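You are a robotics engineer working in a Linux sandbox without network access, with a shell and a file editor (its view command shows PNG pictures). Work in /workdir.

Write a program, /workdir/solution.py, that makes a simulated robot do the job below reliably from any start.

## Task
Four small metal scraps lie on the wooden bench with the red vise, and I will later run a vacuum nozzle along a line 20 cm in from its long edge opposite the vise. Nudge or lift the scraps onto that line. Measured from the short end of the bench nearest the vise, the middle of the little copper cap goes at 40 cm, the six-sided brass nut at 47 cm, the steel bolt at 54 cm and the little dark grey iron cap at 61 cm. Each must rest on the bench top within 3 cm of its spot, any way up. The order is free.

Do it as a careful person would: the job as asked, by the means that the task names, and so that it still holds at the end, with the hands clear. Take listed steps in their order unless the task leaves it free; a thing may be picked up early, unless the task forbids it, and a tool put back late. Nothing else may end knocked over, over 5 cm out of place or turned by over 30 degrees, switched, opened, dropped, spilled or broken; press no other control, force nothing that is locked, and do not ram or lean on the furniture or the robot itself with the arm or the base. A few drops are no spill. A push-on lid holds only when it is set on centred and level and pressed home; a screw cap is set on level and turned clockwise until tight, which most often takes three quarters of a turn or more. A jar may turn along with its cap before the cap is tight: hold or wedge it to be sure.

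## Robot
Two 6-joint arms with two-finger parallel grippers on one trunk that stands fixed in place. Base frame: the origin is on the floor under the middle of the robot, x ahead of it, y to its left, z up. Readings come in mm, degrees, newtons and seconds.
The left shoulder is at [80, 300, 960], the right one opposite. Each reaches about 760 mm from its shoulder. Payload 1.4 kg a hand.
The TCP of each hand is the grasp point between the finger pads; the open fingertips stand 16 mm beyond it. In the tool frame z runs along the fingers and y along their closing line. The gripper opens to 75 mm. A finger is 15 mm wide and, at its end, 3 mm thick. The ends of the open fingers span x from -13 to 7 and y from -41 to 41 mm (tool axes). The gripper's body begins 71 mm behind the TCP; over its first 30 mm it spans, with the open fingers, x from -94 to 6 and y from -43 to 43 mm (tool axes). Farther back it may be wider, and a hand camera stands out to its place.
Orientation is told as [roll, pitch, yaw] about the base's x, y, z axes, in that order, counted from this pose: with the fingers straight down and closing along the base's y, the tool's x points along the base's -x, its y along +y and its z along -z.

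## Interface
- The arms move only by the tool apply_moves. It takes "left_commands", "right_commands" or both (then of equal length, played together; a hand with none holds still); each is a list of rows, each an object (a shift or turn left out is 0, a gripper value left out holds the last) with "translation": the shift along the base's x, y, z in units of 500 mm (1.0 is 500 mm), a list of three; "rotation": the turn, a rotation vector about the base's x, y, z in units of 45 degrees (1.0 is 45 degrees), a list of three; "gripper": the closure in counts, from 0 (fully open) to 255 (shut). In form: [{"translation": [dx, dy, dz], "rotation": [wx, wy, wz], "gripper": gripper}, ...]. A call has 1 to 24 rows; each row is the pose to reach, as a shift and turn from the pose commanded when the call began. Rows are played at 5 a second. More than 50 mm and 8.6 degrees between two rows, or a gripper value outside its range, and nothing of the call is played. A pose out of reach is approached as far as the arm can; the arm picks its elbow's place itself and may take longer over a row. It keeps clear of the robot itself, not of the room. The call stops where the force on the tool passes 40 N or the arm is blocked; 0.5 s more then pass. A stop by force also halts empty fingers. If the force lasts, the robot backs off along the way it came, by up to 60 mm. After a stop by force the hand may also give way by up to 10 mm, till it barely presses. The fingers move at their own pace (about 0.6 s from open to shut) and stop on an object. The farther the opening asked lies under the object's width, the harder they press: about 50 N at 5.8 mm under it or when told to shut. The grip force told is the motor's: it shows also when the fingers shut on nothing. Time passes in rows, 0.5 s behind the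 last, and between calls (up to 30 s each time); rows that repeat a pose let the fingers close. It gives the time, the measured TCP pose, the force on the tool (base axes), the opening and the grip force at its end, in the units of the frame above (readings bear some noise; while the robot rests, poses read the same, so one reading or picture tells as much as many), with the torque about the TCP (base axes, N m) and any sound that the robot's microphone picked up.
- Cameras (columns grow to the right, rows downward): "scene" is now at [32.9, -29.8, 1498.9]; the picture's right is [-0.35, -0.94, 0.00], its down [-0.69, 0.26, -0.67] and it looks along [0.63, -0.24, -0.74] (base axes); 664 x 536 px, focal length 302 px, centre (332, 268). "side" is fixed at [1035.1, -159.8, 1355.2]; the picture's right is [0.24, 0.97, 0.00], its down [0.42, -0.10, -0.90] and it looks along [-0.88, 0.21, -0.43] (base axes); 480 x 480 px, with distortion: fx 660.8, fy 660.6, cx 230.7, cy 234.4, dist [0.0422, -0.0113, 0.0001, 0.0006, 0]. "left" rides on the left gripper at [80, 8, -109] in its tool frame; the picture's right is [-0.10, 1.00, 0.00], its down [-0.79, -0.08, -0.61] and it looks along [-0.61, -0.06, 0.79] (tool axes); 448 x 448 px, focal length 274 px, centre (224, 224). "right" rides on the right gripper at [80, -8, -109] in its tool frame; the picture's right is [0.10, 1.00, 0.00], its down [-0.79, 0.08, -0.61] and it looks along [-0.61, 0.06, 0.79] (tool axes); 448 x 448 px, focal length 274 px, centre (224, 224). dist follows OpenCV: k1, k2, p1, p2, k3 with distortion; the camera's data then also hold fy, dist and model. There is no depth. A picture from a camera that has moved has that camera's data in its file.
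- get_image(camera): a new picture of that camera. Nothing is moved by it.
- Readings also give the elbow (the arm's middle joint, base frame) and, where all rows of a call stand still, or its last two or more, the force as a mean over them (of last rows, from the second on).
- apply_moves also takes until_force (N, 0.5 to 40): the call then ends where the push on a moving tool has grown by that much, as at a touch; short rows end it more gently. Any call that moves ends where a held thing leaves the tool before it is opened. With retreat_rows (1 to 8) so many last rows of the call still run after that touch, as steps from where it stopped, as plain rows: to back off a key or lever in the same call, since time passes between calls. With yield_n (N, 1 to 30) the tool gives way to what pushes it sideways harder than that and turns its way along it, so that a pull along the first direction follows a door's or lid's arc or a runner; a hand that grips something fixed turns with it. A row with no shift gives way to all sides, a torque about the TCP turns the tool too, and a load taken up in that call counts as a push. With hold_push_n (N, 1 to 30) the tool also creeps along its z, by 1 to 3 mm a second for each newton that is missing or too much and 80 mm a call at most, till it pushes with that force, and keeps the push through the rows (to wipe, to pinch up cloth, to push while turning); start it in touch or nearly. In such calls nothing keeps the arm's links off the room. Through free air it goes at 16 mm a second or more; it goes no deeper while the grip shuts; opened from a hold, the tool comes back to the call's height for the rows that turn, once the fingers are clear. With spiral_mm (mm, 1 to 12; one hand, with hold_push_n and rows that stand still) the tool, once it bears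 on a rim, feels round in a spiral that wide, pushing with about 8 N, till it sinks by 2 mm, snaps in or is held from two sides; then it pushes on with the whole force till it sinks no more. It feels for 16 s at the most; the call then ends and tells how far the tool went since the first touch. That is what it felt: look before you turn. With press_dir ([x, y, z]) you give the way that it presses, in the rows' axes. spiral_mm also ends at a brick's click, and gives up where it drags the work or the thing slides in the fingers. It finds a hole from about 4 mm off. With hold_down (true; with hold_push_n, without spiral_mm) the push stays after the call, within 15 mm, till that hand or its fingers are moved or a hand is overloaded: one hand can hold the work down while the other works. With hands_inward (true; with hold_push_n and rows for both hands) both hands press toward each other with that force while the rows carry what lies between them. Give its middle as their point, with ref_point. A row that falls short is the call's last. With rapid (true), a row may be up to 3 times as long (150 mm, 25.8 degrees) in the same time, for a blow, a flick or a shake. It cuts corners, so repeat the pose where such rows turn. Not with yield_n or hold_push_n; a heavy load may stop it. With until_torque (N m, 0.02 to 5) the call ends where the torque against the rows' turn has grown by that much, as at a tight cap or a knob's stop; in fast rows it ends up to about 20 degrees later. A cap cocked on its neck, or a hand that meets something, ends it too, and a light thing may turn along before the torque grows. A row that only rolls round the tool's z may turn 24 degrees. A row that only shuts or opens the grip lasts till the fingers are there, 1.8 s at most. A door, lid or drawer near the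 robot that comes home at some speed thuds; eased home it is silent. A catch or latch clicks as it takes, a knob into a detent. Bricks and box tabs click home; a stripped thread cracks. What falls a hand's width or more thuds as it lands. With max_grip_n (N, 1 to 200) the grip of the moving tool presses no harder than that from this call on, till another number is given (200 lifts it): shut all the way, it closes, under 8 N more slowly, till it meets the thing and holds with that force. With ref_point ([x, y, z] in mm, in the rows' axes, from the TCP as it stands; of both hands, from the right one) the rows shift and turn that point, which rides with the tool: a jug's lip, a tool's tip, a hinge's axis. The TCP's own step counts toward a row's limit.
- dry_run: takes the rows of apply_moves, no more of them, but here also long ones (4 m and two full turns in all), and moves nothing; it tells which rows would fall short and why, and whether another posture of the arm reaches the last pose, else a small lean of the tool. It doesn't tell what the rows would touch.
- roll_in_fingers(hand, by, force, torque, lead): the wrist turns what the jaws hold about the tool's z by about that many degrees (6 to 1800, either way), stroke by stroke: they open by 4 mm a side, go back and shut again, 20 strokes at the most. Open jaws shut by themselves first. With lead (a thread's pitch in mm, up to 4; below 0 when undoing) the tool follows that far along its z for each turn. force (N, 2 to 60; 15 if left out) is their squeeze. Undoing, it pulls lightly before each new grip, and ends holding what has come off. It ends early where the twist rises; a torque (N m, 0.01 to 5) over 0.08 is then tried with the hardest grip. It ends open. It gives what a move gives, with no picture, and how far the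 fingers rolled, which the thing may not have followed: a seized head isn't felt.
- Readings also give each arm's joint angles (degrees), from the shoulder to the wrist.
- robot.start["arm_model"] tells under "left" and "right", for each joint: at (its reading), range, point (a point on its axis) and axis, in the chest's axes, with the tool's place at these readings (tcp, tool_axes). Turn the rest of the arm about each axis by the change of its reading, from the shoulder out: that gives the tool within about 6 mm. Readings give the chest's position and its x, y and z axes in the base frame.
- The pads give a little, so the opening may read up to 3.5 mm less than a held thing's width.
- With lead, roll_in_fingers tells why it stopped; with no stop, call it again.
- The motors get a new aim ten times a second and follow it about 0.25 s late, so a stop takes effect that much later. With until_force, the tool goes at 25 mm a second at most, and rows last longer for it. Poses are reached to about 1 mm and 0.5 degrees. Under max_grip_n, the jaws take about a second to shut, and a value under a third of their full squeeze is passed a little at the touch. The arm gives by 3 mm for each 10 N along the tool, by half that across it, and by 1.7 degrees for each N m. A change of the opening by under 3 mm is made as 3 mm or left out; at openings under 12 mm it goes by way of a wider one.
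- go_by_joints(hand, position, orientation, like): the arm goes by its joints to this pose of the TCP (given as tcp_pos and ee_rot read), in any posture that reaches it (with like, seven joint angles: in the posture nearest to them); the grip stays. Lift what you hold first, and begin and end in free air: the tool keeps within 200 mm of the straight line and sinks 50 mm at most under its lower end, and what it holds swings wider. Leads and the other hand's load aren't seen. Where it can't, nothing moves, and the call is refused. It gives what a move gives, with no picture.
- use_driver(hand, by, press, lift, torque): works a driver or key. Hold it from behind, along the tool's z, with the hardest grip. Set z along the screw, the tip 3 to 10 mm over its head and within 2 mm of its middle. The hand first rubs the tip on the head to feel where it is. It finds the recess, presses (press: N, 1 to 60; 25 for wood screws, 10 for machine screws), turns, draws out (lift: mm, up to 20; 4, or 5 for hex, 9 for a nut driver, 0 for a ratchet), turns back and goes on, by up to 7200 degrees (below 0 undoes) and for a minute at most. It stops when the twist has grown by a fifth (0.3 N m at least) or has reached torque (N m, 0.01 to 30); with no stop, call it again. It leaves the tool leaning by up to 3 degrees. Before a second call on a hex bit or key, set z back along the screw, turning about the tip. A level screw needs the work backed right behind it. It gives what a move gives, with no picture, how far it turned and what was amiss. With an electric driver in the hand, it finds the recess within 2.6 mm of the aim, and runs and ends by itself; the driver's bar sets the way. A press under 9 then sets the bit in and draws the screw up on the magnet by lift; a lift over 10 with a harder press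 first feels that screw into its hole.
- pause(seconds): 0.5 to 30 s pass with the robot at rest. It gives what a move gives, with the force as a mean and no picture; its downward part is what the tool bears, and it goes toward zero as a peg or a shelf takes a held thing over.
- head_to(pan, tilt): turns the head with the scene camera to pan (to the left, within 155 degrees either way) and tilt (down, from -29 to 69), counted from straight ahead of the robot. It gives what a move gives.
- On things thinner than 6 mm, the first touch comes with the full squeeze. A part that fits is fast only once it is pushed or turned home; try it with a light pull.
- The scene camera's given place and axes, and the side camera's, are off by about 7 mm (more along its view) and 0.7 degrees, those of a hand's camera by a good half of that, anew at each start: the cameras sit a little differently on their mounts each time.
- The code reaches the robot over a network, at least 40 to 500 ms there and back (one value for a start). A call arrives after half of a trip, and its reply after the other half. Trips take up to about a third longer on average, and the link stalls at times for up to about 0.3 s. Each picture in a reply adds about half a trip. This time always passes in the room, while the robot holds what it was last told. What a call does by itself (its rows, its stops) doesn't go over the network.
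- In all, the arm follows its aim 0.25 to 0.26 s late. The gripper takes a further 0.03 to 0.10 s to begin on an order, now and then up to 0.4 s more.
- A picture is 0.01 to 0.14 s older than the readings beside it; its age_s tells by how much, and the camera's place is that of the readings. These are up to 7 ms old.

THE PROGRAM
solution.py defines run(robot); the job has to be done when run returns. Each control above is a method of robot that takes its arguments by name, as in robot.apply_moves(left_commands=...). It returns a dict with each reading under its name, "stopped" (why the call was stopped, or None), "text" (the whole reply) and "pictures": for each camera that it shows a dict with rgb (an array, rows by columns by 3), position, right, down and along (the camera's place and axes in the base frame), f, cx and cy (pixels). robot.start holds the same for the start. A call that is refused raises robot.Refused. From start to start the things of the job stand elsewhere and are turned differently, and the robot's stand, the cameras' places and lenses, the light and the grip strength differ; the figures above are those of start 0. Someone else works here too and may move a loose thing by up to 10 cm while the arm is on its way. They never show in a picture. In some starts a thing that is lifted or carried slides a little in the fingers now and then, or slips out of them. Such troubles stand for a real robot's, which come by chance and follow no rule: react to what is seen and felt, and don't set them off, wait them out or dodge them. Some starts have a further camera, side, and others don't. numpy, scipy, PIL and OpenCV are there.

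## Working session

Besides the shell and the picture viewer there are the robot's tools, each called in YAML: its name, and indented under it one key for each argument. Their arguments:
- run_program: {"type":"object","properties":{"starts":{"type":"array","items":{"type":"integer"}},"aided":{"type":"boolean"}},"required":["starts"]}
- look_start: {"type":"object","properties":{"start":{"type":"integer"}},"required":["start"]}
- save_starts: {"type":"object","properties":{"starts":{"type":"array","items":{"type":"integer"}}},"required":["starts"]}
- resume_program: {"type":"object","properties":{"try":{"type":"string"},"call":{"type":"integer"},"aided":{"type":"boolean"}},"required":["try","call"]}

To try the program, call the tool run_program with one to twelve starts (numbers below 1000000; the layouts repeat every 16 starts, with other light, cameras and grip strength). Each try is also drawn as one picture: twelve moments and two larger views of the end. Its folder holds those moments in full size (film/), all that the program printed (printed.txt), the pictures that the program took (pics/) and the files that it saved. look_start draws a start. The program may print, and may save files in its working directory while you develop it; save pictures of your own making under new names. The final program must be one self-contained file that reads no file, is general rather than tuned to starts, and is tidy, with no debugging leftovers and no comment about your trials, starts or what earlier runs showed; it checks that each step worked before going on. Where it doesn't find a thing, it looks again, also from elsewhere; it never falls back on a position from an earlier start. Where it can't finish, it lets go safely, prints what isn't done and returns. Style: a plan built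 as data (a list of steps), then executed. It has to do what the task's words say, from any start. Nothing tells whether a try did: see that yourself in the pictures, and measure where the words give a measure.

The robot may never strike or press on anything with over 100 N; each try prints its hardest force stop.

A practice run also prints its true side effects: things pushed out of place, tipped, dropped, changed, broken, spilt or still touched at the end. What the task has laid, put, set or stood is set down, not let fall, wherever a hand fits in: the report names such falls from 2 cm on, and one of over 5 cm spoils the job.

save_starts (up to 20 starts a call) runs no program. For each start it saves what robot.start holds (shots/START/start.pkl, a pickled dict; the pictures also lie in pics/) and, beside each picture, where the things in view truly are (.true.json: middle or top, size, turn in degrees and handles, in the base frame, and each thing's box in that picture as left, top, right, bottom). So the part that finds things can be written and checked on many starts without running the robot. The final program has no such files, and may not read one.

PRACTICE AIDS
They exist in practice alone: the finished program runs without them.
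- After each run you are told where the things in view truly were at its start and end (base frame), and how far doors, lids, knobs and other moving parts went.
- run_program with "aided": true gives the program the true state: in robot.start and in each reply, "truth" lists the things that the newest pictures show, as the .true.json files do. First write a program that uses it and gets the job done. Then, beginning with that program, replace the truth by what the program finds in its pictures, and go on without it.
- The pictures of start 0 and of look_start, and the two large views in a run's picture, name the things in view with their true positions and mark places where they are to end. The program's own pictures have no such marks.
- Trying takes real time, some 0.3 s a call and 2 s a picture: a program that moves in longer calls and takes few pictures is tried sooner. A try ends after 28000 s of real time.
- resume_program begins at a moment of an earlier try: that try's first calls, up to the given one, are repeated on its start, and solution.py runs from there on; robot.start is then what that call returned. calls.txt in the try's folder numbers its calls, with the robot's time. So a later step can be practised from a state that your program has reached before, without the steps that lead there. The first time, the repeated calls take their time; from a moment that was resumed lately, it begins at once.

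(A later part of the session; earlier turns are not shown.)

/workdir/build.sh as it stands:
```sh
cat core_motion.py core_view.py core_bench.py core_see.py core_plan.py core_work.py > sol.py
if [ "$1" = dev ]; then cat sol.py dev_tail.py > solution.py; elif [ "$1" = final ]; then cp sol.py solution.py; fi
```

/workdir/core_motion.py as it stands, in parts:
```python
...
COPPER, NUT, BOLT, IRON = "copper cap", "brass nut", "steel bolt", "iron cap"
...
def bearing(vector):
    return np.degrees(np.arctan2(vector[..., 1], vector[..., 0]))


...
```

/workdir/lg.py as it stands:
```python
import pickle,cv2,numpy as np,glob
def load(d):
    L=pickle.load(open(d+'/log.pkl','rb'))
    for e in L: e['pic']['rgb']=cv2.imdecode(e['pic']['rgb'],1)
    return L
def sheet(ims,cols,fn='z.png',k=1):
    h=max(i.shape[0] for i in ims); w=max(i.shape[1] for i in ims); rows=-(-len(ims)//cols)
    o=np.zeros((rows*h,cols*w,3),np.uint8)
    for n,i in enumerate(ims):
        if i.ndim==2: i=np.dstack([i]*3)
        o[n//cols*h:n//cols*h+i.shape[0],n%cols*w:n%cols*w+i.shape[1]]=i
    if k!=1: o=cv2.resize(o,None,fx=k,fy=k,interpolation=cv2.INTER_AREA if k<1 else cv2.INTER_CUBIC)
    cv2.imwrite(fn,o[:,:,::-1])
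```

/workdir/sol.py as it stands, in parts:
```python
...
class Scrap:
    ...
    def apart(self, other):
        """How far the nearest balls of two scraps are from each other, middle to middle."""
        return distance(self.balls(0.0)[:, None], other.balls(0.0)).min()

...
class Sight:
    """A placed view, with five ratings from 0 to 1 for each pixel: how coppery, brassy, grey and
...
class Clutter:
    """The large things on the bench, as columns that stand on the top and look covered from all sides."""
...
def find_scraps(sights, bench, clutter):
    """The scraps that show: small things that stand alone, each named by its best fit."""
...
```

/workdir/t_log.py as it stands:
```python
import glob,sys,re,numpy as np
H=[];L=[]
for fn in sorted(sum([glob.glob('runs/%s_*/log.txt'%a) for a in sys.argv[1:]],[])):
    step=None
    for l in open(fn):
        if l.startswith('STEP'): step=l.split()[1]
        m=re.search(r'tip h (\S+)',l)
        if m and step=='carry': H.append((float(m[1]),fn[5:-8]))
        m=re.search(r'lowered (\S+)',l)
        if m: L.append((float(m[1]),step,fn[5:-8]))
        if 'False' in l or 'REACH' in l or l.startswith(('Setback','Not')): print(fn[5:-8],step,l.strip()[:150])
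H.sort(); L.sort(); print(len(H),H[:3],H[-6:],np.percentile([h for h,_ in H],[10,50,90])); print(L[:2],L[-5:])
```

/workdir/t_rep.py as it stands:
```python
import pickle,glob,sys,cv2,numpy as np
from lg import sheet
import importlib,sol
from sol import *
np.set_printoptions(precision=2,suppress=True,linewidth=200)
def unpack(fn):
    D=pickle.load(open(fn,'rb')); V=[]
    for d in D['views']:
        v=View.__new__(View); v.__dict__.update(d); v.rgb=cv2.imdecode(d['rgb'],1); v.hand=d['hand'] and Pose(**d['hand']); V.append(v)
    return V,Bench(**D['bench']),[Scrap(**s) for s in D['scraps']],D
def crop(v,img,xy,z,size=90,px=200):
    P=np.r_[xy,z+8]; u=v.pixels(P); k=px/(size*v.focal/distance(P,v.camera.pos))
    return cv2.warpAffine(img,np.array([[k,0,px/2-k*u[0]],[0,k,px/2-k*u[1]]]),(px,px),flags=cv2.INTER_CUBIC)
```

run_program:
  starts: [16,17,20,25,31,24]
  aided: true

```text
start 16: the program ran to its end; ended at 612 s after 318 calls; force stops 0; side effects: none; picture: runs/013_start16/film.png
truly, at the start (base frame, mm): copper end cap middle [364.0, -187.0, 908.0], turned 150.0 degrees; island bench top top [825.0, 450.0, 900.0], turned 90.0 degrees; flare nut middle [369.0, -137.0, 909.0], turned -32.0 degrees; ten millimeter bolt middle [400.0, 52.0, 908.0], turned 120.0 degrees; iron end cap middle [469.0, 114.0, 908.0], turned -127.0 degrees; oil measuring jug middle [535.0, -302.0, 965.0], turned 130.0 degrees; greasy sprocket middle [600.0, 300.0, 910.0], turned 90.0 degrees; greasy pulley middle [650.0, 460.0, 916.0], turned 90.0 degrees
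truly, at the end (base frame, mm): copper end cap middle [556.0, -92.0, 908.0], turned 147.0 degrees; island bench top top [825.0, 450.0, 900.0], turned 90.0 degrees; flare nut middle [553.0, -23.0, 909.0], turned -28.0 degrees; ten millimeter bolt middle [553.0, 48.0, 906.0], turned 147.0 degrees; iron end cap middle [553.0, 118.0, 908.0], turned -132.0 degrees; oil measuring jug middle [535.0, -302.0, 965.0], turned 130.0 degrees; greasy sprocket middle [600.0, 300.0, 910.0], turned 90.0 degrees
truly, parts that move: idler arm bearing slides from 0 (shut) to 10 (open) mm: 0 at the start, 0 to 0 on the way, 0 at the end; squares drawer slides from 0 (shut) to 265 (open) mm: 0 at the start, 0 to 0 on the way, 0 at the end; v blocks drawer slides from 0 (shut) to 265 (open) mm: 0 at the start, 0 to 0 on the way, 0 at the end
Setback-mess done [('copper', [481.0, 67.0, 908.0]), ('flare ', [369.0, -137.0, 909.0]), ('ten mi', [470.0, 33.0, 906.0]), ('iron e', [516.0, 31.0, 908.0])]
All four scraps lie on their spots.

start 17: the program ran to its end; ended at 558 s after 317 calls; force stops 0; side effects: none; picture: runs/013_start17/film.png
truly, at the start (base frame, mm): copper end cap middle [544.0, -229.0, 908.0], turned -49.0 degrees; island bench top top [875.0, 400.0, 900.0], turned 90.0 degrees; flare nut middle [504.0, -118.0, 909.0], turned 126.0 degrees; ten millimeter bolt middle [619.0, 62.0, 908.0], turned 120.0 degrees; iron end cap middle [524.0, 184.0, 908.0], turned -109.0 degrees; oil measuring jug middle [585.0, -352.0, 965.0], turned 130.0 degrees; greasy sprocket middle [650.0, 250.0, 910.0], turned 90.0 degrees; greasy pulley middle [700.0, 410.0, 916.0], turned 90.0 degrees
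truly, at the end (base frame, mm): copper end cap middle [599.0, -149.0, 908.0], turned -169.0 degrees; island bench top top [875.0, 400.0, 900.0], turned 90.0 degrees; flare nut middle [600.0, -78.0, 909.0], turned 134.0 degrees; ten millimeter bolt middle [605.0, -10.0, 907.0], turned 147.0 degrees; iron end cap middle [600.0, 60.0, 908.0], turned -124.0 degrees; oil measuring jug middle [585.0, -352.0, 965.0], turned 130.0 degrees
truly, parts that move: idler arm bearing slides from 0 (shut) to 10 (open) mm: 0 at the start, 0 to 0 on the way, 0 at the end; squares drawer slides from 0 (shut) to 265 (open) mm: 0 at the start, 0 to 0 on the way, 0 at the end; v blocks drawer slides from 0 (shut) to 265 (open) mm: 0 at the start, 0 to 0 on the way, 0 at the end
Setback-mess done [('copper', [590.0, -50.0, 908.0]), ('flare ', [542.0, -32.0, 909.0]), ('ten mi', [578.0, 35.0, 907.0]), ('iron e', [524.0, 184.0, 908.0])]
All four scraps lie on their spots.

start 20: the program ran to its end; ended at 583 s after 354 calls; force stops 0; side effects: none; picture: runs/013_start20/film.png
truly, at the start (base frame, mm): copper end cap middle [482.0, -59.0, 908.0], turned 5.0 degrees; island bench top top [875.0, 500.0, 900.0], turned 90.0 degrees; flare nut middle [543.0, 92.0, 909.0], turned 98.0 degrees; ten millimeter bolt middle [470.0, 111.0, 908.0], turned 120.0 degrees; iron end cap middle [424.0, 223.0, 908.0], turned -100.0 degrees; oil measuring jug middle [585.0, -252.0, 965.0], turned 130.0 degrees; greasy sprocket middle [650.0, 350.0, 910.0], turned 90.0 degrees; greasy pulley middle [700.0, 510.0, 916.0], turned 90.0 degrees
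truly, at the end (base frame, mm): copper end cap middle [603.0, -42.0, 908.0], turned 19.0 degrees; island bench top top [875.0, 500.0, 900.0], turned 90.0 degrees; flare nut middle [597.0, 24.0, 909.0], turned 102.0 degrees; ten millimeter bolt middle [606.0, 96.0, 908.0], turned 166.0 degrees; iron end cap middle [602.0, 168.0, 908.0], turned -105.0 degrees; oil measuring jug middle [585.0, -252.0, 965.0], turned 130.0 degrees
truly, parts that move: idler arm bearing slides from 0 (shut) to 10 (open) mm: 0 at the start, 0 to 0 on the way, 0 at the end; squares drawer slides from 0 (shut) to 265 (open) mm: 0 at the start, 0 to 0 on the way, 0 at the end; v blocks drawer slides from 0 (shut) to 265 (open) mm: 0 at the start, 0 to 0 on the way, 0 at the end
Setback-mess done [('copper', [566.0, 12.0, 908.0]), ('flare ', [607.0, 85.0, 909.0]), ('ten mi', [561.0, 108.0, 908.0]), ('iron e', [424.0, 223.0, 908.0])]
Setback in the step 'carry': the left hand was stopped: stopped in row 4 (left hand): the held thing left the tool; the commanded pose is now the measured one.
All four scraps lie on their spots.

start 25: the program ran to its end; ended at 958 s after 575 calls; force stops 0; side effects: none; picture: runs/013_start25/film.png
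truly, at the start (base frame, mm): copper end cap middle [409.0, -157.0, 908.0], turned 177.0 degrees; island bench top top [825.0, 400.0, 900.0], turned 90.0 degrees; flare nut middle [428.0, -80.0, 909.0], turned 79.0 degrees; ten millimeter bolt middle [433.0, 30.0, 908.0], turned 120.0 degrees; iron end cap middle [442.0, 167.0, 908.0], turned -99.0 degrees; oil measuring jug middle [535.0, -352.0, 965.0], turned 130.0 degrees; greasy sprocket middle [600.0, 250.0, 910.0], turned 90.0 degrees; greasy pulley middle [650.0, 410.0, 916.0], turned 90.0 degrees
truly, at the end (base frame, mm): copper end cap middle [484.0, -19.0, 926.0], turned 174.0 degrees; island bench top top [825.0, 400.0, 900.0], turned 90.0 degrees; flare nut middle [478.0, -24.0, 909.0], turned 74.0 degrees; ten millimeter bolt middle [502.0, -23.0, 906.0], turned 77.0 degrees; iron end cap middle [552.0, 57.0, 908.0], turned -110.0 degrees; oil measuring jug middle [535.0, -352.0, 965.0], turned 130.0 degrees
truly, parts that move: idler arm bearing slides from 0 (shut) to 10 (open) mm: 0 at the start, 0 to 0 on the way, 0 at the end; v blocks drawer slides from 0 (shut) to 265 (open) mm: 0 at the start, 0 to 0 on the way, 0 at the end
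Setback-mess done [('copper', [484.0, -19.0, 926.0]), ('flare ', [478.0, -24.0, 909.0]), ('ten mi', [502.0, -23.0, 906.0]), ('iron e', [442.0, 167.0, 908.0])]
Setback in the step 'take': the iron cap is no longer where it was.
Not done: the copper cap wasn't found; the brass nut wasn't found; the steel bolt wasn't found.

start 31: the program ran to its end; ended at 605 s after 323 calls; force stops 0; side effects: none; picture: runs/013_start31/film.png
truly, at the start (base frame, mm): copper end cap middle [585.0, -16.0, 908.0], turned 94.0 degrees; island bench top top [925.0, 500.0, 900.0], turned 90.0 degrees; flare nut middle [486.0, 45.0, 909.0], turned -60.0 degrees; ten millimeter bolt middle [643.0, 169.0, 908.0], turned 120.0 degrees; iron end cap middle [498.0, 312.0, 908.0], turned -42.0 degrees; oil measuring jug middle [635.0, -252.0, 965.0], turned 130.0 degrees; greasy sprocket middle [700.0, 350.0, 910.0], turned 90.0 degrees; greasy pulley middle [750.0, 510.0, 916.0], turned 90.0 degrees
truly, at the end (base frame, mm): copper end cap middle [650.0, -46.0, 908.0], turned 21.0 degrees; island bench top top [925.0, 500.0, 900.0], turned 90.0 degrees; flare nut middle [646.0, 24.0, 910.0], turned -120.0 degrees; ten millimeter bolt middle [654.0, 95.0, 906.0], turned 162.0 degrees; iron end cap middle [650.0, 161.0, 908.0], turned -57.0 degrees
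truly, parts that move: idler arm bearing slides from 0 (shut) to 10 (open) mm: 0 at the start, 0 to 0 on the way, 0 at the end; squares drawer slides from 0 (shut) to 265 (open) mm: 0 at the start, 0 to 0 on the way, 0 at the end; v blocks drawer slides from 0 (shut) to 265 (open) mm: 0 at the start, 0 to 0 on the way, 0 at the end
Setback-mess done [('copper', [512.0, 146.0, 908.0]), ('flare ', [501.0, 92.0, 910.0]), ('ten mi', [585.0, 114.0, 906.0]), ('iron e', [498.0, 312.0, 908.0])]
All four scraps lie on their spots.

start 24: the program ran to its end; ended at 577 s after 305 calls; force stops 0; side effects: none; picture: runs/013_start24/film.png
truly, at the start (base frame, mm): copper end cap middle [519.0, -77.0, 908.0], turned 130.0 degrees; island bench top top [875.0, 500.0, 900.0], turned 90.0 degrees; flare nut middle [414.0, -7.0, 909.0], turned -101.0 degrees; ten millimeter bolt middle [441.0, 101.0, 908.0], turned 120.0 degrees; iron end cap middle [477.0, 252.0, 908.0], turned 33.0 degrees; oil measuring jug middle [585.0, -252.0, 965.0], turned 130.0 degrees; greasy sprocket middle [650.0, 350.0, 910.0], turned 90.0 degrees; greasy pulley middle [700.0, 510.0, 916.0], turned 90.0 degrees
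truly, at the end (base frame, mm): copper end cap middle [602.0, -44.0, 908.0], turned 137.0 degrees; island bench top top [875.0, 500.0, 900.0], turned 90.0 degrees; flare nut middle [600.0, 26.0, 909.0], turned -87.0 degrees; ten millimeter bolt middle [601.0, 96.0, 908.0], turned 166.0 degrees; iron end cap middle [602.0, 164.0, 908.0], turned 24.0 degrees; oil measuring jug middle [585.0, -252.0, 965.0], turned 130.0 degrees
truly, parts that move: idler arm bearing slides from 0 (shut) to 10 (open) mm: 0 at the start, 0 to 0 on the way, 0 at the end; squares drawer slides from 0 (shut) to 265 (open) mm: 0 at the start, 0 to 0 on the way, 0 at the end; v blocks drawer slides from 0 (shut) to 265 (open) mm: 0 at the start, 0 to 0 on the way, 0 at the end
Setback-mess done [('copper', [542.0, -38.0, 908.0]), ('flare ', [414.0, -7.0, 909.0]), ('ten mi', [448.0, 12.0, 908.0]), ('iron e', [546.0, 92.0, 908.0])]
All four scraps lie on their spots.
```

```bash
cd /workdir && cat > t_relax.py <<'E'
from t_rep import *
import sol
from multiprocessing import Pool
_fs=sol.fit_scrap; F=[]
def fs(*a,**k):
    r=_fs(*a,**k)
    if a[3]>5: F.append((r,_fs(*a,alone=False)))
    return r
sol.fit_scrap=fs
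def one(fn):
    V,b,scr,_=unpack(fn); S=[Sight(v,b) for v in V]; F.clear(); R=find_scraps(S,b,Clutter(S,b))
    return fn,R,list(F)
with Pool(2) as p: R=p.map(one,sorted(glob.glob(sys.argv[1])))
worst=[]
for fn,S,FF in R:
    for (f0,s0),(f,s) in FF:
        if all(s.apart(o)>14.3 for o in S.values()): worst.append((round(float(f),2),round(float(f0),2),s.name,tuple(s.xy.round().tolist()),fn[5:]))
for w in sorted(set(worst))[-int(sys.argv[2]):]: print(w)
E
python t_relax.py 'runs/012_*/stock*' 12; ls runs/013_start25/stock* | tail -3; python t_relax.py "$(ls runs/013_start25/stock* | tail -1)" 10
```

```text
(0.5, 0.02, 'steel bolt', (653.0, 439.0), '012_start30/stock007.pkl')
(0.5, 0.02, 'steel bolt', (655.0, 482.0), '012_start20/stock010.pkl')
(0.5, 0.03, 'steel bolt', (655.0, 482.0), '012_start20/stock004.pkl')
(0.51, -0.01, 'steel bolt', (604.0, 392.0), '012_start25/stock004.pkl')
(0.51, 0.0, 'steel bolt', (657.0, 482.0), '012_start24/stock007.pkl')
(0.51, 0.02, 'steel bolt', (657.0, 484.0), '012_start24/stock004.pkl')
(0.51, 0.03, 'steel bolt', (655.0, 484.0), '012_start20/stock007.pkl')
(0.51, 0.04, 'steel bolt', (613.0, 492.0), '012_start29/stock004.pkl')
(0.52, -0.03, 'steel bolt', (607.0, 390.0), '012_start25/stock010.pkl')
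(0.52, 0.0, 'steel bolt', (360.0, 608.0), '012_start16/stock011.pkl')
(0.52, 0.01, 'steel bolt', (657.0, 482.0), '012_start24/stock010.pkl')
(0.52, 0.01, 'steel bolt', (657.0, 482.0), '012_start24/stock013.pkl')
runs/013_start25/stock030.pkl
runs/013_start25/stock031.pkl
runs/013_start25/stock032.pkl
(0.16, -0.32, 'copper cap', (655.0, -203.0), '013_start25/stock032.pkl')
(0.16, -0.27, 'iron cap', (604.0, 379.0), '013_start25/stock032.pkl')
(0.18, -0.26, 'iron cap', (594.0, 392.0), '013_start25/stock032.pkl')
(0.26, -0.1, 'copper cap', (585.0, 556.0), '013_start25/stock032.pkl')
(0.28, -0.0, 'copper cap', (633.0, 557.0), '013_start25/stock032.pkl')
(0.29, 0.01, 'brass nut', (481.0, -24.0), '013_start25/stock032.pkl')
(0.3, -0.06, 'steel bolt', (564.0, 215.0), '013_start25/stock032.pkl')
(0.31, -0.04, 'steel bolt', (555.0, 227.0), '013_start25/stock032.pkl')
(0.46, 0.03, 'steel bolt', (607.0, 389.0), '013_start25/stock032.pkl')
(0.48, 0.03, 'steel bolt', (604.0, 390.0), '013_start25/stock032.pkl')
```

```bash
cd /workdir && sh build.sh dev && cat > t_end.py <<'E'
# true misses from the last picture's truth are in the tool reply; this only sums up the logs
E
rm t_end.py
```

```text
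(no output)
```

run_program:
  starts: [1002,2010,3018,1007,2015,1009,1008,1013,1011,1019,1012,1022]

```text
start 1002: the program ran to its end; ended at 417 s after 215 calls; force stops 0; side effects: none; picture: runs/014_start1002/film.png
truly, at the start (base frame, mm): copper end cap middle [613.0, -110.0, 908.0], turned 77.0 degrees; island bench top top [925.0, 500.0, 900.0], turned 90.0 degrees; flare nut middle [573.0, 36.0, 909.0], turned 141.0 degrees; ten millimeter bolt middle [664.0, 180.0, 908.0], turned 120.0 degrees; iron end cap middle [683.0, 256.0, 908.0], turned 74.0 degrees; oil measuring jug middle [635.0, -252.0, 965.0], turned 130.0 degrees; greasy sprocket middle [700.0, 350.0, 910.0], turned 90.0 degrees; greasy pulley middle [750.0, 510.0, 916.0], turned 90.0 degrees
truly, at the end (base frame, mm): copper end cap middle [651.0, -47.0, 908.0], turned 79.0 degrees; island bench top top [925.0, 500.0, 900.0], turned 90.0 degrees; flare nut middle [639.0, 30.0, 909.0], turned 149.0 degrees; ten millimeter bolt middle [653.0, 96.0, 908.0], turned 166.0 degrees; iron end cap middle [650.0, 163.0, 908.0], turned 45.0 degrees
truly, parts that move: idler arm bearing slides from 0 (shut) to 10 (open) mm: 0 at the start, 0 to 0 on the way, 0 at the end; squares drawer slides from 0 (shut) to 265 (open) mm: 0 at the start, 0 to 0 on the way, 0 at the end; v blocks drawer slides from 0 (shut) to 265 (open) mm: 0 at the start, 0 to 0 on the way, 0 at the end
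Setback in the step 'take': the copper cap is no longer where it was.
Setback in the step 'check': the brass nut doesn't lie where the plan has it.
All four scraps lie on their spots.

start 2010: the program ran to its end; ended at 351 s after 217 calls; force stops 0; side effects: none; picture: runs/014_start2010/film.png
truly, at the start (base frame, mm): copper end cap middle [613.0, -110.0, 908.0], turned 77.0 degrees; island bench top top [925.0, 500.0, 900.0], turned 90.0 degrees; flare nut middle [573.0, 36.0, 909.0], turned 141.0 degrees; ten millimeter bolt middle [664.0, 180.0, 908.0], turned 120.0 degrees; iron end cap middle [683.0, 256.0, 908.0], turned 74.0 degrees; oil measuring jug middle [635.0, -252.0, 965.0], turned 130.0 degrees; greasy sprocket middle [700.0, 350.0, 910.0], turned 90.0 degrees; greasy pulley middle [750.0, 510.0, 916.0], turned 90.0 degrees
truly, at the end (base frame, mm): copper end cap middle [653.0, -45.0, 908.0], turned 90.0 degrees; island bench top top [925.0, 500.0, 900.0], turned 90.0 degrees; flare nut middle [648.0, 24.0, 909.0], turned 150.0 degrees; ten millimeter bolt middle [652.0, 92.0, 908.0], turned 165.0 degrees; iron end cap middle [648.0, 163.0, 908.0], turned 43.0 degrees
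truly, parts that move: idler arm bearing slides from 0 (shut) to 10 (open) mm: 0 at the start, 0 to 0 on the way, 0 at the end; squares drawer slides from 0 (shut) to 265 (open) mm: 0 at the start, 0 to 0 on the way, 0 at the end; v blocks drawer slides from 0 (shut) to 265 (open) mm: 0 at the start, 0 to 0 on the way, 0 at the end
All four scraps lie on their spots.

start 3018: the program ran to its end; ended at 335 s after 183 calls; force stops 0; side effects: none; picture: runs/014_start3018/film.png
truly, at the start (base frame, mm): copper end cap middle [613.0, -110.0, 908.0], turned 77.0 degrees; island bench top top [925.0, 500.0, 900.0], turned 90.0 degrees; flare nut middle [573.0, 36.0, 909.0], turned 141.0 degrees; ten millimeter bolt middle [664.0, 180.0, 908.0], turned 120.0 degrees; iron end cap middle [683.0, 256.0, 908.0], turned 74.0 degrees; oil measuring jug middle [635.0, -252.0, 965.0], turned 130.0 degrees; greasy sprocket middle [700.0, 350.0, 910.0], turned 90.0 degrees; greasy pulley middle [750.0, 510.0, 916.0], turned 90.0 degrees
truly, at the end (base frame, mm): copper end cap middle [646.0, -47.0, 908.0], turned 92.0 degrees; island bench top top [925.0, 500.0, 900.0], turned 90.0 degrees; flare nut middle [643.0, 26.0, 909.0], turned 153.0 degrees; ten millimeter bolt middle [651.0, 94.0, 908.0], turned 166.0 degrees; iron end cap middle [651.0, 162.0, 908.0], turned 44.0 degrees
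truly, parts that move: idler arm bearing slides from 0 (shut) to 10 (open) mm: 0 at the start, 0 to 0 on the way, 0 at the end; squares drawer slides from 0 (shut) to 265 (open) mm: 0 at the start, 0 to 0 on the way, 0 at the end; v blocks drawer slides from 0 (shut) to 265 (open) mm: 0 at the start, 0 to 0 on the way, 0 at the end
All four scraps lie on their spots.

start 1007: the program ran to its end; ended at 356 s after 220 calls; force stops 0; side effects: none; picture: runs/014_start1007/film.png
truly, at the start (base frame, mm): copper end cap middle [585.0, -16.0, 908.0], turned 94.0 degrees; island bench top top [925.0, 500.0, 900.0], turned 90.0 degrees; flare nut middle [486.0, 45.0, 909.0], turned -60.0 degrees; ten millimeter bolt middle [643.0, 169.0, 908.0], turned 120.0 degrees; iron end cap middle [498.0, 312.0, 908.0], turned -42.0 degrees; oil measuring jug middle [635.0, -252.0, 965.0], turned 130.0 degrees; greasy sprocket middle [700.0, 350.0, 910.0], turned 90.0 degrees; greasy pulley middle [750.0, 510.0, 916.0], turned 90.0 degrees
truly, at the end (base frame, mm): copper end cap middle [651.0, -45.0, 908.0], turned 91.0 degrees; island bench top top [925.0, 500.0, 900.0], turned 90.0 degrees; flare nut middle [651.0, 26.0, 909.0], turned -60.0 degrees; ten millimeter bolt middle [655.0, 95.0, 908.0], turned 165.0 degrees; iron end cap middle [657.0, 164.0, 908.0], turned -59.0 degrees
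truly, parts that move: idler arm bearing slides from 0 (shut) to 10 (open) mm: 0 at the start, 0 to 0 on the way, 0 at the end; v blocks drawer slides from 0 (shut) to 265 (open) mm: 0 at the start, 0 to 0 on the way, 0 at the end; squares drawer slides from 0 (shut) to 265 (open) mm: 0 at the start, 0 to 0 on the way, 0 at the end
Setback in the step 'take': the steel bolt is no longer where it was.
All four scraps lie on their spots.

start 2015: the program ran to its end; ended at 441 s after 224 calls; force stops 0; side effects: none; picture: runs/014_start2015/film.png
truly, at the start (base frame, mm): copper end cap middle [585.0, -16.0, 908.0], turned 94.0 degrees; island bench top top [925.0, 500.0, 900.0], turned 90.0 degrees; flare nut middle [486.0, 45.0, 909.0], turned -60.0 degrees; ten millimeter bolt middle [643.0, 169.0, 908.0], turned 120.0 degrees; iron end cap middle [498.0, 312.0, 908.0], turned -42.0 degrees; oil measuring jug middle [635.0, -252.0, 965.0], turned 130.0 degrees; greasy sprocket middle [700.0, 350.0, 910.0], turned 90.0 degrees; greasy pulley middle [750.0, 510.0, 916.0], turned 90.0 degrees
truly, at the end (base frame, mm): copper end cap middle [651.0, -46.0, 908.0], turned 95.0 degrees; island bench top top [925.0, 500.0, 900.0], turned 90.0 degrees; flare nut middle [649.0, 24.0, 909.0], turned -60.0 degrees; ten millimeter bolt middle [650.0, 92.0, 908.0], turned 165.0 degrees; iron end cap middle [647.0, 162.0, 908.0], turned -55.0 degrees
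truly, parts that move: idler arm bearing slides from 0 (shut) to 10 (open) mm: 0 at the start, 0 to 0 on the way, 0 at the end; v blocks drawer slides from 0 (shut) to 265 (open) mm: 0 at the start, 0 to 0 on the way, 0 at the end; squares drawer slides from 0 (shut) to 265 (open) mm: 0 at the start, 0 to 0 on the way, 0 at the end
Setback in the step 'take': the iron cap is no longer where it was.
All four scraps lie on their spots.

start 1009: the program ran to its end; ended at 331 s after 181 calls; force stops 0; side effects: none; picture: runs/014_start1009/film.png
truly, at the start (base frame, mm): copper end cap middle [544.0, -229.0, 908.0], turned -49.0 degrees; island bench top top [875.0, 400.0, 900.0], turned 90.0 degrees; flare nut middle [504.0, -118.0, 909.0], turned 126.0 degrees; ten millimeter bolt middle [619.0, 62.0, 908.0], turned 120.0 degrees; iron end cap middle [524.0, 184.0, 908.0], turned -109.0 degrees; oil measuring jug middle [585.0, -352.0, 965.0], turned 130.0 degrees; greasy sprocket middle [650.0, 250.0, 910.0], turned 90.0 degrees; greasy pulley middle [700.0, 410.0, 916.0], turned 90.0 degrees
truly, at the end (base frame, mm): copper end cap middle [602.0, -144.0, 908.0], turned -44.0 degrees; island bench top top [875.0, 400.0, 900.0], turned 90.0 degrees; flare nut middle [598.0, -77.0, 909.0], turned 148.0 degrees; ten millimeter bolt middle [601.0, -4.0, 908.0], turned 151.0 degrees; iron end cap middle [601.0, 63.0, 908.0], turned -123.0 degrees; oil measuring jug middle [585.0, -352.0, 965.0], turned 130.0 degrees
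truly, parts that move: squares drawer slides from 0 (shut) to 265 (open) mm: 0 at the start, 0 to 0 on the way, 0 at the end; idler arm bearing slides from 0 (shut) to 10 (open) mm: 0 at the start, 0 to 0 on the way, 0 at the end; v blocks drawer slides from 0 (shut) to 265 (open) mm: 0 at the start, 0 to 0 on the way, 0 at the end
All four scraps lie on their spots.

start 1008: the program ran to its end; ended at 326 s after 185 calls; force stops 0; side effects: none; picture: runs/014_start1008/film.png
truly, at the start (base frame, mm): copper end cap middle [364.0, -187.0, 908.0], turned 150.0 degrees; island bench top top [825.0, 450.0, 900.0], turned 90.0 degrees; flare nut middle [369.0, -137.0, 909.0], turned -32.0 degrees; ten millimeter bolt middle [400.0, 52.0, 908.0], turned 120.0 degrees; iron end cap middle [469.0, 114.0, 908.0], turned -127.0 degrees; oil measuring jug middle [535.0, -302.0, 965.0], turned 130.0 degrees; greasy sprocket middle [600.0, 300.0, 910.0], turned 90.0 degrees; greasy pulley middle [650.0, 460.0, 916.0], turned 90.0 degrees
truly, at the end (base frame, mm): copper end cap middle [554.0, -87.0, 908.0], turned 135.0 degrees; island bench top top [825.0, 450.0, 900.0], turned 90.0 degrees; flare nut middle [554.0, -16.0, 909.0], turned -30.0 degrees; ten millimeter bolt middle [556.0, 56.0, 908.0], turned 151.0 degrees; iron end cap middle [559.0, 127.0, 908.0], turned -111.0 degrees; oil measuring jug middle [535.0, -302.0, 965.0], turned 130.0 degrees; greasy sprocket middle [600.0, 300.0, 910.0], turned 90.0 degrees
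truly, parts that move: idler arm bearing slides from 0 (shut) to 10 (open) mm: 0 at the start, 0 to 0 on the way, 0 at the end; v blocks drawer slides from 0 (shut) to 265 (open) mm: 0 at the start, 0 to 0 on the way, 0 at the end; squares drawer slides from 0 (shut) to 265 (open) mm: 0 at the start, 0 to 0 on the way, 0 at the end
All four scraps lie on their spots.

start 1013: the program ran to its end; ended at 511 s after 248 calls; force stops 0; side effects: none; picture: runs/014_start1013/film.png
truly, at the start (base frame, mm): copper end cap middle [454.0, -79.0, 908.0], turned -94.0 degrees; island bench top top [875.0, 450.0, 900.0], turned 90.0 degrees; flare nut middle [434.0, -38.0, 909.0], turned -80.0 degrees; ten millimeter bolt middle [460.0, 166.0, 908.0], turned 120.0 degrees; iron end cap middle [504.0, 267.0, 908.0], turned 4.0 degrees; oil measuring jug middle [585.0, -302.0, 965.0], turned 130.0 degrees; greasy sprocket middle [650.0, 300.0, 910.0], turned 90.0 degrees; greasy pulley middle [700.0, 460.0, 916.0], turned 90.0 degrees
truly, at the end (base frame, mm): copper end cap middle [602.0, -93.0, 908.0], turned -108.0 degrees; island bench top top [875.0, 450.0, 900.0], turned 90.0 degrees; flare nut middle [600.0, -28.0, 909.0], turned -88.0 degrees; ten millimeter bolt middle [602.0, 40.0, 908.0], turned 151.0 degrees; iron end cap middle [606.0, 111.0, 908.0], turned -15.0 degrees; oil measuring jug middle [585.0, -302.0, 965.0], turned 130.0 degrees
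truly, parts that move: idler arm bearing slides from 0 (shut) to 10 (open) mm: 0 at the start, 0 to 0 on the way, 0 at the end; v blocks drawer slides from 0 (shut) to 265 (open) mm: 0 at the start, 0 to 0 on the way, 0 at the end; squares drawer slides from 0 (shut) to 265 (open) mm: 0 at the start, 0 to 0 on the way, 0 at the end
Setback in the step 'carry': the left hand was stopped: stopped in row 5 (left hand): the held thing left the tool; the commanded pose is now the measured one.
Setback in the step 'let_go': the left hand was stopped: stopped in row 1 (left hand): the held thing left the tool; the commanded pose is now the measured one.
Setback in the step 'carry': the right hand was stopped: stopped in row 5 (right hand): the held thing left the tool; the commanded pose is now the measured one
All four scraps lie on their spots.

start 1011: the program ran to its end; ended at 368 s after 184 calls; force stops 0; side effects: none; picture: runs/014_start1011/film.png
truly, at the start (base frame, mm): copper end cap middle [362.0, -180.0, 908.0], turned 133.0 degrees; island bench top top [825.0, 450.0, 900.0], turned 90.0 degrees; flare nut middle [479.0, -48.0, 909.0], turned -125.0 degrees; ten millimeter bolt middle [479.0, 69.0, 908.0], turned 120.0 degrees; iron end cap middle [393.0, 210.0, 908.0], turned -18.0 degrees; oil measuring jug middle [535.0, -302.0, 965.0], turned 130.0 degrees; greasy sprocket middle [600.0, 300.0, 910.0], turned 90.0 degrees; greasy pulley middle [650.0, 460.0, 916.0], turned 90.0 degrees
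truly, at the end (base frame, mm): copper end cap middle [553.0, -98.0, 908.0], turned 134.0 degrees; island bench top top [825.0, 450.0, 900.0], turned 90.0 degrees; flare nut middle [553.0, -28.0, 909.0], turned -126.0 degrees; ten millimeter bolt middle [553.0, 42.0, 908.0], turned 151.0 degrees; iron end cap middle [552.0, 111.0, 908.0], turned -16.0 degrees; oil measuring jug middle [535.0, -302.0, 965.0], turned 130.0 degrees; greasy sprocket middle [600.0, 300.0, 910.0], turned 90.0 degrees
truly, parts that move: idler arm bearing slides from 0 (shut) to 10 (open) mm: 0 at the start, 0 to 0 on the way, 0 at the end; v blocks drawer slides from 0 (shut) to 265 (open) mm: 0 at the start, 0 to 0 on the way, 0 at the end; squares drawer slides from 0 (shut) to 265 (open) mm: 0 at the start, 0 to 0 on the way, 0 at the end
All four scraps lie on their spots.

start 1019: the program ran to its end; ended at 360 s after 223 calls; force stops 0; side effects: none; picture: runs/014_start1019/film.png
truly, at the start (base frame, mm): copper end cap middle [490.0, -225.0, 908.0], turned -25.0 degrees; island bench top top [825.0, 400.0, 900.0], turned 90.0 degrees; flare nut middle [390.0, -84.0, 909.0], turned 96.0 degrees; ten millimeter bolt middle [409.0, 82.0, 908.0], turned 120.0 degrees; iron end cap middle [370.0, 168.0, 908.0], turned -16.0 degrees; oil measuring jug middle [535.0, -352.0, 965.0], turned 130.0 degrees; greasy sprocket middle [600.0, 250.0, 910.0], turned 90.0 degrees; greasy pulley middle [650.0, 410.0, 916.0], turned 90.0 degrees
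truly, at the end (base frame, mm): copper end cap middle [551.0, -147.0, 908.0], turned -24.0 degrees; island bench top top [825.0, 400.0, 900.0], turned 90.0 degrees; flare nut middle [551.0, -78.0, 909.0], turned 91.0 degrees; ten millimeter bolt middle [554.0, -10.0, 908.0], turned 151.0 degrees; iron end cap middle [551.0, 60.0, 908.0], turned -15.0 degrees; oil measuring jug middle [535.0, -352.0, 965.0], turned 130.0 degrees
truly, parts that move: squares drawer slides from 0 (shut) to 265 (open) mm: 0 at the start, 0 to 0 on the way, 0 at the end; idler arm bearing slides from 0 (shut) to 10 (open) mm: 0 at the start, 0 to 0 on the way, 0 at the end; v blocks drawer slides from 0 (shut) to 265 (open) mm: 0 at the start, 0 to 0 on the way, 0 at the end
Setback in the step 'carry': the left hand was stopped: stopped in row 4 (left hand): the held thing left the tool; the commanded pose is now the measured one.
All four scraps lie on their spots.

start 1012: the program ran to its end; ended at 305 s after 194 calls; force stops 0; side effects: none; picture: runs/014_start1012/film.png
truly, at the start (base frame, mm): copper end cap middle [482.0, -59.0, 908.0], turned 5.0 degrees; island bench top top [875.0, 500.0, 900.0], turned 90.0 degrees; flare nut middle [543.0, 92.0, 909.0], turned 98.0 degrees; ten millimeter bolt middle [470.0, 111.0, 908.0], turned 120.0 degrees; iron end cap middle [424.0, 223.0, 908.0], turned -100.0 degrees; oil measuring jug middle [585.0, -252.0, 965.0], turned 130.0 degrees; greasy sprocket middle [650.0, 350.0, 910.0], turned 90.0 degrees
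truly, at the end (base frame, mm): copper end cap middle [602.0, -47.0, 908.0], turned 4.0 degrees; island bench top top [875.0, 500.0, 900.0], turned 90.0 degrees; flare nut middle [603.0, 24.0, 909.0], turned 107.0 degrees; ten millimeter bolt middle [607.0, 91.0, 908.0], turned 166.0 degrees; iron end cap middle [601.0, 163.0, 908.0], turned -104.0 degrees; oil measuring jug middle [585.0, -252.0, 965.0], turned 130.0 degrees
truly, parts that move: idler arm bearing slides from 0 (shut) to 10 (open) mm: 0 at the start, 0 to 0 on the way, 0 at the end; v blocks drawer slides from 0 (shut) to 265 (open) mm: 0 at the start, 0 to 0 on the way, 0 at the end; squares drawer slides from 0 (shut) to 265 (open) mm: 0 at the start, 0 to 0 on the way, 0 at the end
All four scraps lie on their spots.

start 1022: the program ran to its end; ended at 400 s after 241 calls; force stops 0; side effects: none; picture: runs/014_start1022/film.png
truly, at the start (base frame, mm): copper end cap middle [419.0, -238.0, 908.0], turned 122.0 degrees; island bench top top [875.0, 450.0, 900.0], turned 90.0 degrees; flare nut middle [505.0, -78.0, 909.0], turned 44.0 degrees; ten millimeter bolt middle [456.0, 18.0, 908.0], turned 120.0 degrees; iron end cap middle [417.0, 164.0, 908.0], turned -144.0 degrees; oil measuring jug middle [585.0, -302.0, 965.0], turned 130.0 degrees; greasy sprocket middle [650.0, 300.0, 910.0], turned 90.0 degrees; greasy pulley middle [700.0, 460.0, 916.0], turned 90.0 degrees
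truly, at the end (base frame, mm): copper end cap middle [603.0, -97.0, 908.0], turned 122.0 degrees; island bench top top [875.0, 450.0, 900.0], turned 90.0 degrees; flare nut middle [599.0, -27.0, 909.0], turned 31.0 degrees; ten millimeter bolt middle [602.0, 43.0, 908.0], turned 151.0 degrees; iron end cap middle [602.0, 112.0, 908.0], turned -135.0 degrees; oil measuring jug middle [585.0, -302.0, 965.0], turned 130.0 degrees
truly, parts that move: idler arm bearing slides from 0 (shut) to 10 (open) mm: 0 at the start, 0 to 0 on the way, 0 at the end; v blocks drawer slides from 0 (shut) to 265 (open) mm: 0 at the start, 0 to 0 on the way, 0 at the end; squares drawer slides from 0 (shut) to 265 (open) mm: 0 at the start, 0 to 0 on the way, 0 at the end
Setback in the step 'carry': the left hand was stopped: stopped in row 4 (left hand): the held thing left the tool; the commanded pose is now the measured one.
Setback in the step 'take': the steel bolt is no longer where it was.
All four scraps lie on their spots.
```

```bash
cd /workdir && python t_log.py 014 | cut -c1-200 | grep -v "no longer"; grep -h "stock 9" runs/014_start1008/log.txt | cut -c1-250; grep -B6 -A12 "Setback in the step 'carry'" runs/014_start1013/log.txt | cut -c1-210 | head -50; grep -B22 -A1 "Setback in the step 'check'" runs/014_start1002/log.txt | cut -c1-210
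```

```text
014_start1002 carry l cmd [38.4 -4.2 -8.3] tip [655.9  23.9  16.9] F [-4.1  0.7 -0.5] w 20.3 11.9  OUT OF REACH
014_start1002 check Setback in the step 'check': the brass nut doesn't lie where the plan has it.
014_start1007 set_down l cmd [0 0 0] tip [659.2 161.7   3.3] F [ 1.6 -0.1  1.6] w 46.0 0.1  OUT OF REACH
014_start1007 take l cmd [ 3.5 -2.3 -3.2] tip [739.2 179.6   3.2] F [-0.6  0.   1. ] w 46.2 0.0  OUT OF REACH
014_start1007 carry l cmd [ 0.  0. 14.] tip [745.6 175.7  -1.8] F [-0.7  0.1  1.1] w 8.5 18.7  OUT OF REACH
014_start1007 carry fix [-13.5   6.1 -27.7   1.3   7.    0.9] False 0 tip h 3.5
014_start1007 carry fix [-13.5   6.1 -27.7   1.3   7.    0.9] False 0 tip h 5.5
014_start1013 carry Setback in the step 'carry': the left hand was stopped: stopped in row 5 (left hand): the held thing left the tool; the commanded pose is now the meas
014_start1013 withdraw Setback in the step 'let_go': the left hand was stopped: stopped in row 1 (left hand): the held thing left the tool; the commanded pose is now the mea
014_start1013 carry Setback in the step 'carry': the right hand was stopped: stopped in row 5 (right hand): the held thing left the tool; the commanded pose is now the me
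014_start1019 carry Setback in the step 'carry': the left hand was stopped: stopped in row 4 (left hand): the held thing left the tool; the commanded pose is now the meas
014_start1022 carry Setback in the step 'carry': the left hand was stopped: stopped in row 4 (left hand): the held thing left the tool; the commanded pose is now the meas
014_start3018 carry l cmd [38.7 -5.  -3. ] tip [654.3  23.3  18. ] F [ 4.7 -3.2  1.2] w 20.2 14.6  OUT OF REACH
120 [(0.7, '014_start2010'), (1.1, '014_start3018'), (1.4, '014_start1002')] [(23.4, '014_start1012'), (24.9, '014_start2010'), (26.8, '014_start1002'), (27.5, '014_start3018'), (31.6, '014_start2010'
[(-14.7, 'take', '014_start1007'), (-5.8, 'set_down', '014_start2010')] [(2.2, 'take', '014_start2010'), (2.2, 'take', '014_start2015'), (2.3, 'take', '014_start1019'), (2.9, 'set_down', '014_start101
  stock 9 z 899.2 [ 358.2 -486.5] {'iron c': (array([469. , 113.5]), 85), 'copper': (array([ 368.6, -182.4]), 210), 'steel ': (array([400.2,  51. ]), 153), 'brass ': (array([ 373.2, -133.3]), 216)}
    lowered 0.7 xy err [ 0.1 -0.7]
    opening 0.0 23.0 13.3 [0.2 0.3 1.7]
STEP carry  t=169
    fix [ 1.   6.5 -9.5  2.8  2.2 -0.2] True 203 tip h 20.3
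      l cmd [63.5 -9.6 -6.2] tip [550.1 -18.   18.1] F [ 0.1 -0.7  0.2] w 0.0 29.2 stopped in row 5 (left hand): the held thing left the tool; the commanded pose is now the measured one 
    last fit 0.52
Setback in the step 'carry': the left hand was stopped: stopped in row 5 (left hand): the held thing left the tool; the commanded pose is now the measured one.
STEP let_go  t=176
STEP withdraw  t=176
      l cmd [-13.5   9.8  39.9] tip [549.3 -17.5  18.6] F [-1.4  0.4 -0.5] w 0.0 29.3 stopped in row 1 (left hand): the held thing left the tool; the commanded pose is now the measured one 
    last fit 0.52
    last fit 0.52
Setback in the step 'let_go': the left hand was stopped: stopped in row 1 (left hand): the held thing left the tool; the commanded pose is now the measured one.
STEP let_go  t=178
STEP withdraw  t=178
  fits {'copper': (0.74, 0), 'brass ': (0.67, 0), 'steel ': (0.55, 0), 'iron c': (0.61, 0)}
  stock 5 z 902.9 [ 395.4 -496. ] {'copper': (array([451.1, -80.3]), 147), 'brass ': (array([532.4, -13.7]), 67), 'iron c': (array([603.6, 108.9]), 6), 'steel ': (array([456.8, 163.7]), 186)}
STEP approach [('right', array([451.1, -80.3]), 30, 35.0, 46.0, 0.5)] t=217
    opening 46.0 45.0 0.0 [ 0.6  1.3 -2.1]
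--
      r cmd [  7.8   3.7 -31.7] tip [536.1 -10.8   0.5] F [-7.  -5.7  1.1] w 45.5 0.0  
    lowered 0.5 xy err [-0.2 -0.1]
    opening 0.0 20.5 11.2 [-3.2 -2.5  0.5]
STEP carry  t=320
      r cmd [ 67.3 -12.6  11.3] tip [603.5 -20.   24.9] F [ 0.2  0.1 -0.5] w 0.0 46.6 stopped in row 5 (right hand): the held thing left the tool; the commanded pose is now the measured one 
    last fit 0.96
Setback in the step 'carry': the right hand was stopped: stopped in row 5 (right hand): the held thing left the tool; the commanded pose is now the measured one.
STEP let_go  t=324
STEP withdraw  t=324
  fits {'copper': (0.55, 0), 'brass ': (0.64, 0), 'steel ': (0.55, 0), 'iron c': (0.62, 0)}
  stock 5 z 902.9 [ 395.4 -496. ] {'brass ': (array([578.9, -17.9]), 21), 'iron c': (array([603.6, 108.9]), 6), 'steel ': (array([456.9, 162.7]), 185), 'copper': (array([598.5, -96. ]), 1)}
STEP approach [('left', array([578.9, -17.9]), -30, 45.0, 46.0, 1.0)] t=364
    opening 46.0 45.2 0.1 [-0.2 -0.5 -1.3]
STEP take brass nut t=379
    fix [ 0.4  7.6 -8.9  2.7  2.5  0.3] True 340 tip h 55.8
    close brass nut [578.9 -17.4] 0 moved [0.  0.5] fit 0.98
    fix [ 0.5  7.6 -9.1  2.7  2.4  0.2] True 271 tip h 50.6
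    close brass nut [578.9 -17.4] 0 moved [0. 0.] fit 0.96
      l cmd [  8.   -3.3 -24.6] tip [573.2 -16.2  28.8] F [-2.1  1.3  0.6] w 45.2 0.1  
    fix [-3.1 -3.6  5.3 -1.2 -3.5 -1.2] True 326 tip h 63.3
    close brass nut [577.5  35.3] 0 moved [-1.5  0. ] fit 0.90
    fix [-3.3 -4.   5.5 -1.1 -3.6 -1.3] True 292 tip h 58.5
    close brass nut [577.5  35.3] 0 moved [0. 0.] fit 0.92
      l cmd [  9.7  -5.2 -32.4] tip [572.1  38.8  27.7] F [-7.2  2.8 -1.4] w 44.9 0.0  
      l cmd [  9.6  -5.9 -27.7] tip [580.6  33.4   1.2] F [-0.5 -0.1  1.5] w 44.9 0.0  
    lowered 1.3 xy err [-1.   0.6]
    opening 0.0 20.3 11.3 [-2.3  0.3  1.3]
STEP carry  t=214
    fix [-3.6 -3.5  4.9 -1.2 -3.4 -1.6] True 94 tip h 22.4
      l cmd [38.4 -4.2 -8.3] tip [655.9  23.9  16.9] F [-4.1  0.7 -0.5] w 20.3 11.9  OUT OF REACH
    fix [11.5 -8.7 -5.2 -0.9 -4.1 -0.8] True 21 tip h 6.8
STEP set_down [('left', array([656. ,  24.3]), -30, 49.0, 46.0, 7.9)] t=218
      l cmd [-10.8   3.2  -6.7] tip [664.6  19.1  -3.6] F [15.3 -6.3  1.7] w 20.3 11.3  
      l cmd [-4.3  2.7  3.7] tip [659.1  22.4  -3.9] F [-2.9  2.3 -1.2] w 20.3 12.2  
    lowered -3.8 xy err [-0.9  0.5]
    opening 46.0 46.2 0.2 [ 2.2 -1.6 -0.8]
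STEP withdraw  t=224
STEP check  t=233
  fits {'copper': (0.49, 0), 'brass ': (0.54, 0), 'steel ': (0.48, 0.06), 'iron c': (0.44, 0)}
  stock 5 z 894.6 [ 456.  -445.7] {'brass ': (array([643.5,  29.3]), 13), 'copper': (array([654. , -47.7]), 3), 'steel ': (array([664.5, 179.8]), 86), 'iron c': (array([687.5, 253.3]), 94)}
    last fit 0.44
Setback in the step 'check': the brass nut doesn't lie where the plan has it.
STEP approach [('left', array([664.5, 179.8]), -39, 49.0, 46.0, 6.0)] t=262
```

```bash
cd /workdir && cat > t_end.py <<'E'
from t_rep import *
import json,re
# truth of the layouts: bench corner and the scraps at the start
T={}
for s in range(16):
    f=glob.glob('shots/%d/**/*scene*.true.json'%s,recursive=True)[0]; t=json.load(open(f)); t=t if isinstance(t,list) else t.get('things',t)
    T[s]=t
N={'copper end cap':COPPER,'flare nut':NUT,'ten millimeter bolt':BOLT,'iron end cap':IRON}
def truth(s):
    t=T[s%16]; top=[x for x in t if 'bench top' in x['name']][0]; c=np.array(top.get('top',top.get('centre'))[:2])-[475,950]
    return c,{N[x['name']]:np.array(x['centre'][:2]) for x in t if x['name'] in N}
def first_stocks(pat):
    for d in sorted(glob.glob(pat)):
        f=sorted(glob.glob(d+'/stock*.pkl'))
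        if f: yield int(d.split('start')[1]),f[0]
if __name__=='__main__':
  for s,f in first_stocks('runs/01[24-9]_*'):
    V,b,scr,_=unpack(f); c,P=truth(s)
    E=np.array([[(x.xy-b.corner)@b.inward,(x.xy-b.corner)@b.along]-(P[x.name]-c) for x in scr if x.name in P])
    print(s,'z %.1f'%b.z,'corner err',b.corner-c,'angle %.2f'%bearing(b.inward),'scrap err in bench frame',E.mean(0),'spread',E.std(0))
E
python t_end.py
```

```text
16 z 898.0 corner err [4.   5.04] angle 0.00 scrap err in bench frame [-1.5  -3.75] spread [1.17 1.25]
17 z 897.7 corner err [4.   4.58] angle 0.00 scrap err in bench frame [-1.75 -2.38] spread [1.15 0.41]
18 z 896.1 corner err [ 2.   -0.67] angle 0.00 scrap err in bench frame [0.62 1.87] spread [0.96 1.43]
20 z 899.7 corner err [2.   6.91] angle 0.00 scrap err in bench frame [-1.62 -7.62] spread [0.54 1.56]
21 z 903.8 corner err [0.   5.77] angle 0.00 scrap err in bench frame [-2.13 -7.5 ] spread [0.54 1.77]
22 z 895.8 corner err [6.   0.66] angle 0.00 scrap err in bench frame [-2.12 -1.75] spread [0.22 1.92]
23 z 899.1 corner err [6.77 3.7 ] angle 0.50 scrap err in bench frame [-0.73 -1.5 ] spread [0.71 0.84]
24 z 902.8 corner err [-0.34  3.78] angle -0.30 scrap err in bench frame [-2.39 -5.5 ] spread [0.91 1.13]
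25 z 899.8 corner err [ 7.85 -1.85] angle 0.40 scrap err in bench frame [-1.49  0.87] spread [0.68 1.13]
28 z 903.5 corner err [2.   9.26] angle 0.00 scrap err in bench frame [ -1.5  -10.38] spread [0.61 1.85]
29 z 897.7 corner err [ 4.  -5.5] angle 0.00 scrap err in bench frame [-0.75  5.38] spread [0.83 1.56]
30 z 904.5 corner err [2.59 4.89] angle 0.30 scrap err in bench frame [-0.36 -4.75] spread [1.   0.81]
1002 z 894.6 corner err [6.   4.27] angle 0.00 scrap err in bench frame [-3.  -5.5] spread [1.27 1.37]
1007 z 902.2 corner err [2.   3.05] angle 0.00 scrap err in bench frame [-2.12 -6.25] spread [1.47 1.09]
1008 z 899.2 corner err [ 8.25 13.54] angle 0.50 scrap err in bench frame [ -2.1  -12.24] spread [1.11 2.76]
1009 z 897.9 corner err [2.  6.7] angle 0.00 scrap err in bench frame [-0.75 -4.75] spread [1.15 1.03]
1011 z 901.8 corner err [5.48 1.64] angle 0.40 scrap err in bench frame [-1.98 -2.12] spread [0.68 0.88]
1012 z 899.5 corner err [2.   3.91] angle 0.00 scrap err in bench frame [-0.63 -4.38] spread [0.82 0.65]
1013 z 902.9 corner err [-4.6   4.02] angle -0.30 scrap err in bench frame [-1.12 -5.48] spread [0.8  0.78]
1019 z 896.7 corner err [2.   0.47] angle 0.00 scrap err in bench frame [-2.12 -3.  ] spread [1.43 0.94]
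1022 z 904.3 corner err [2.   2.18] angle 0.00 scrap err in bench frame [-1.63 -3.75] spread [1.24 0.83]
2010 z 894.5 corner err [8.34 3.37] angle 0.30 scrap err in bench frame [-2.38 -2.4 ] spread [1.89 0.74]
2015 z 901.3 corner err [4.35 0.24] angle 0.30 scrap err in bench frame [-1.23 -2.62] spread [1.   0.42]
3018 z 894.5 corner err [4.   5.59] angle 0.00 scrap err in bench frame [-1.   -3.12] spread [1.66 0.74]
```

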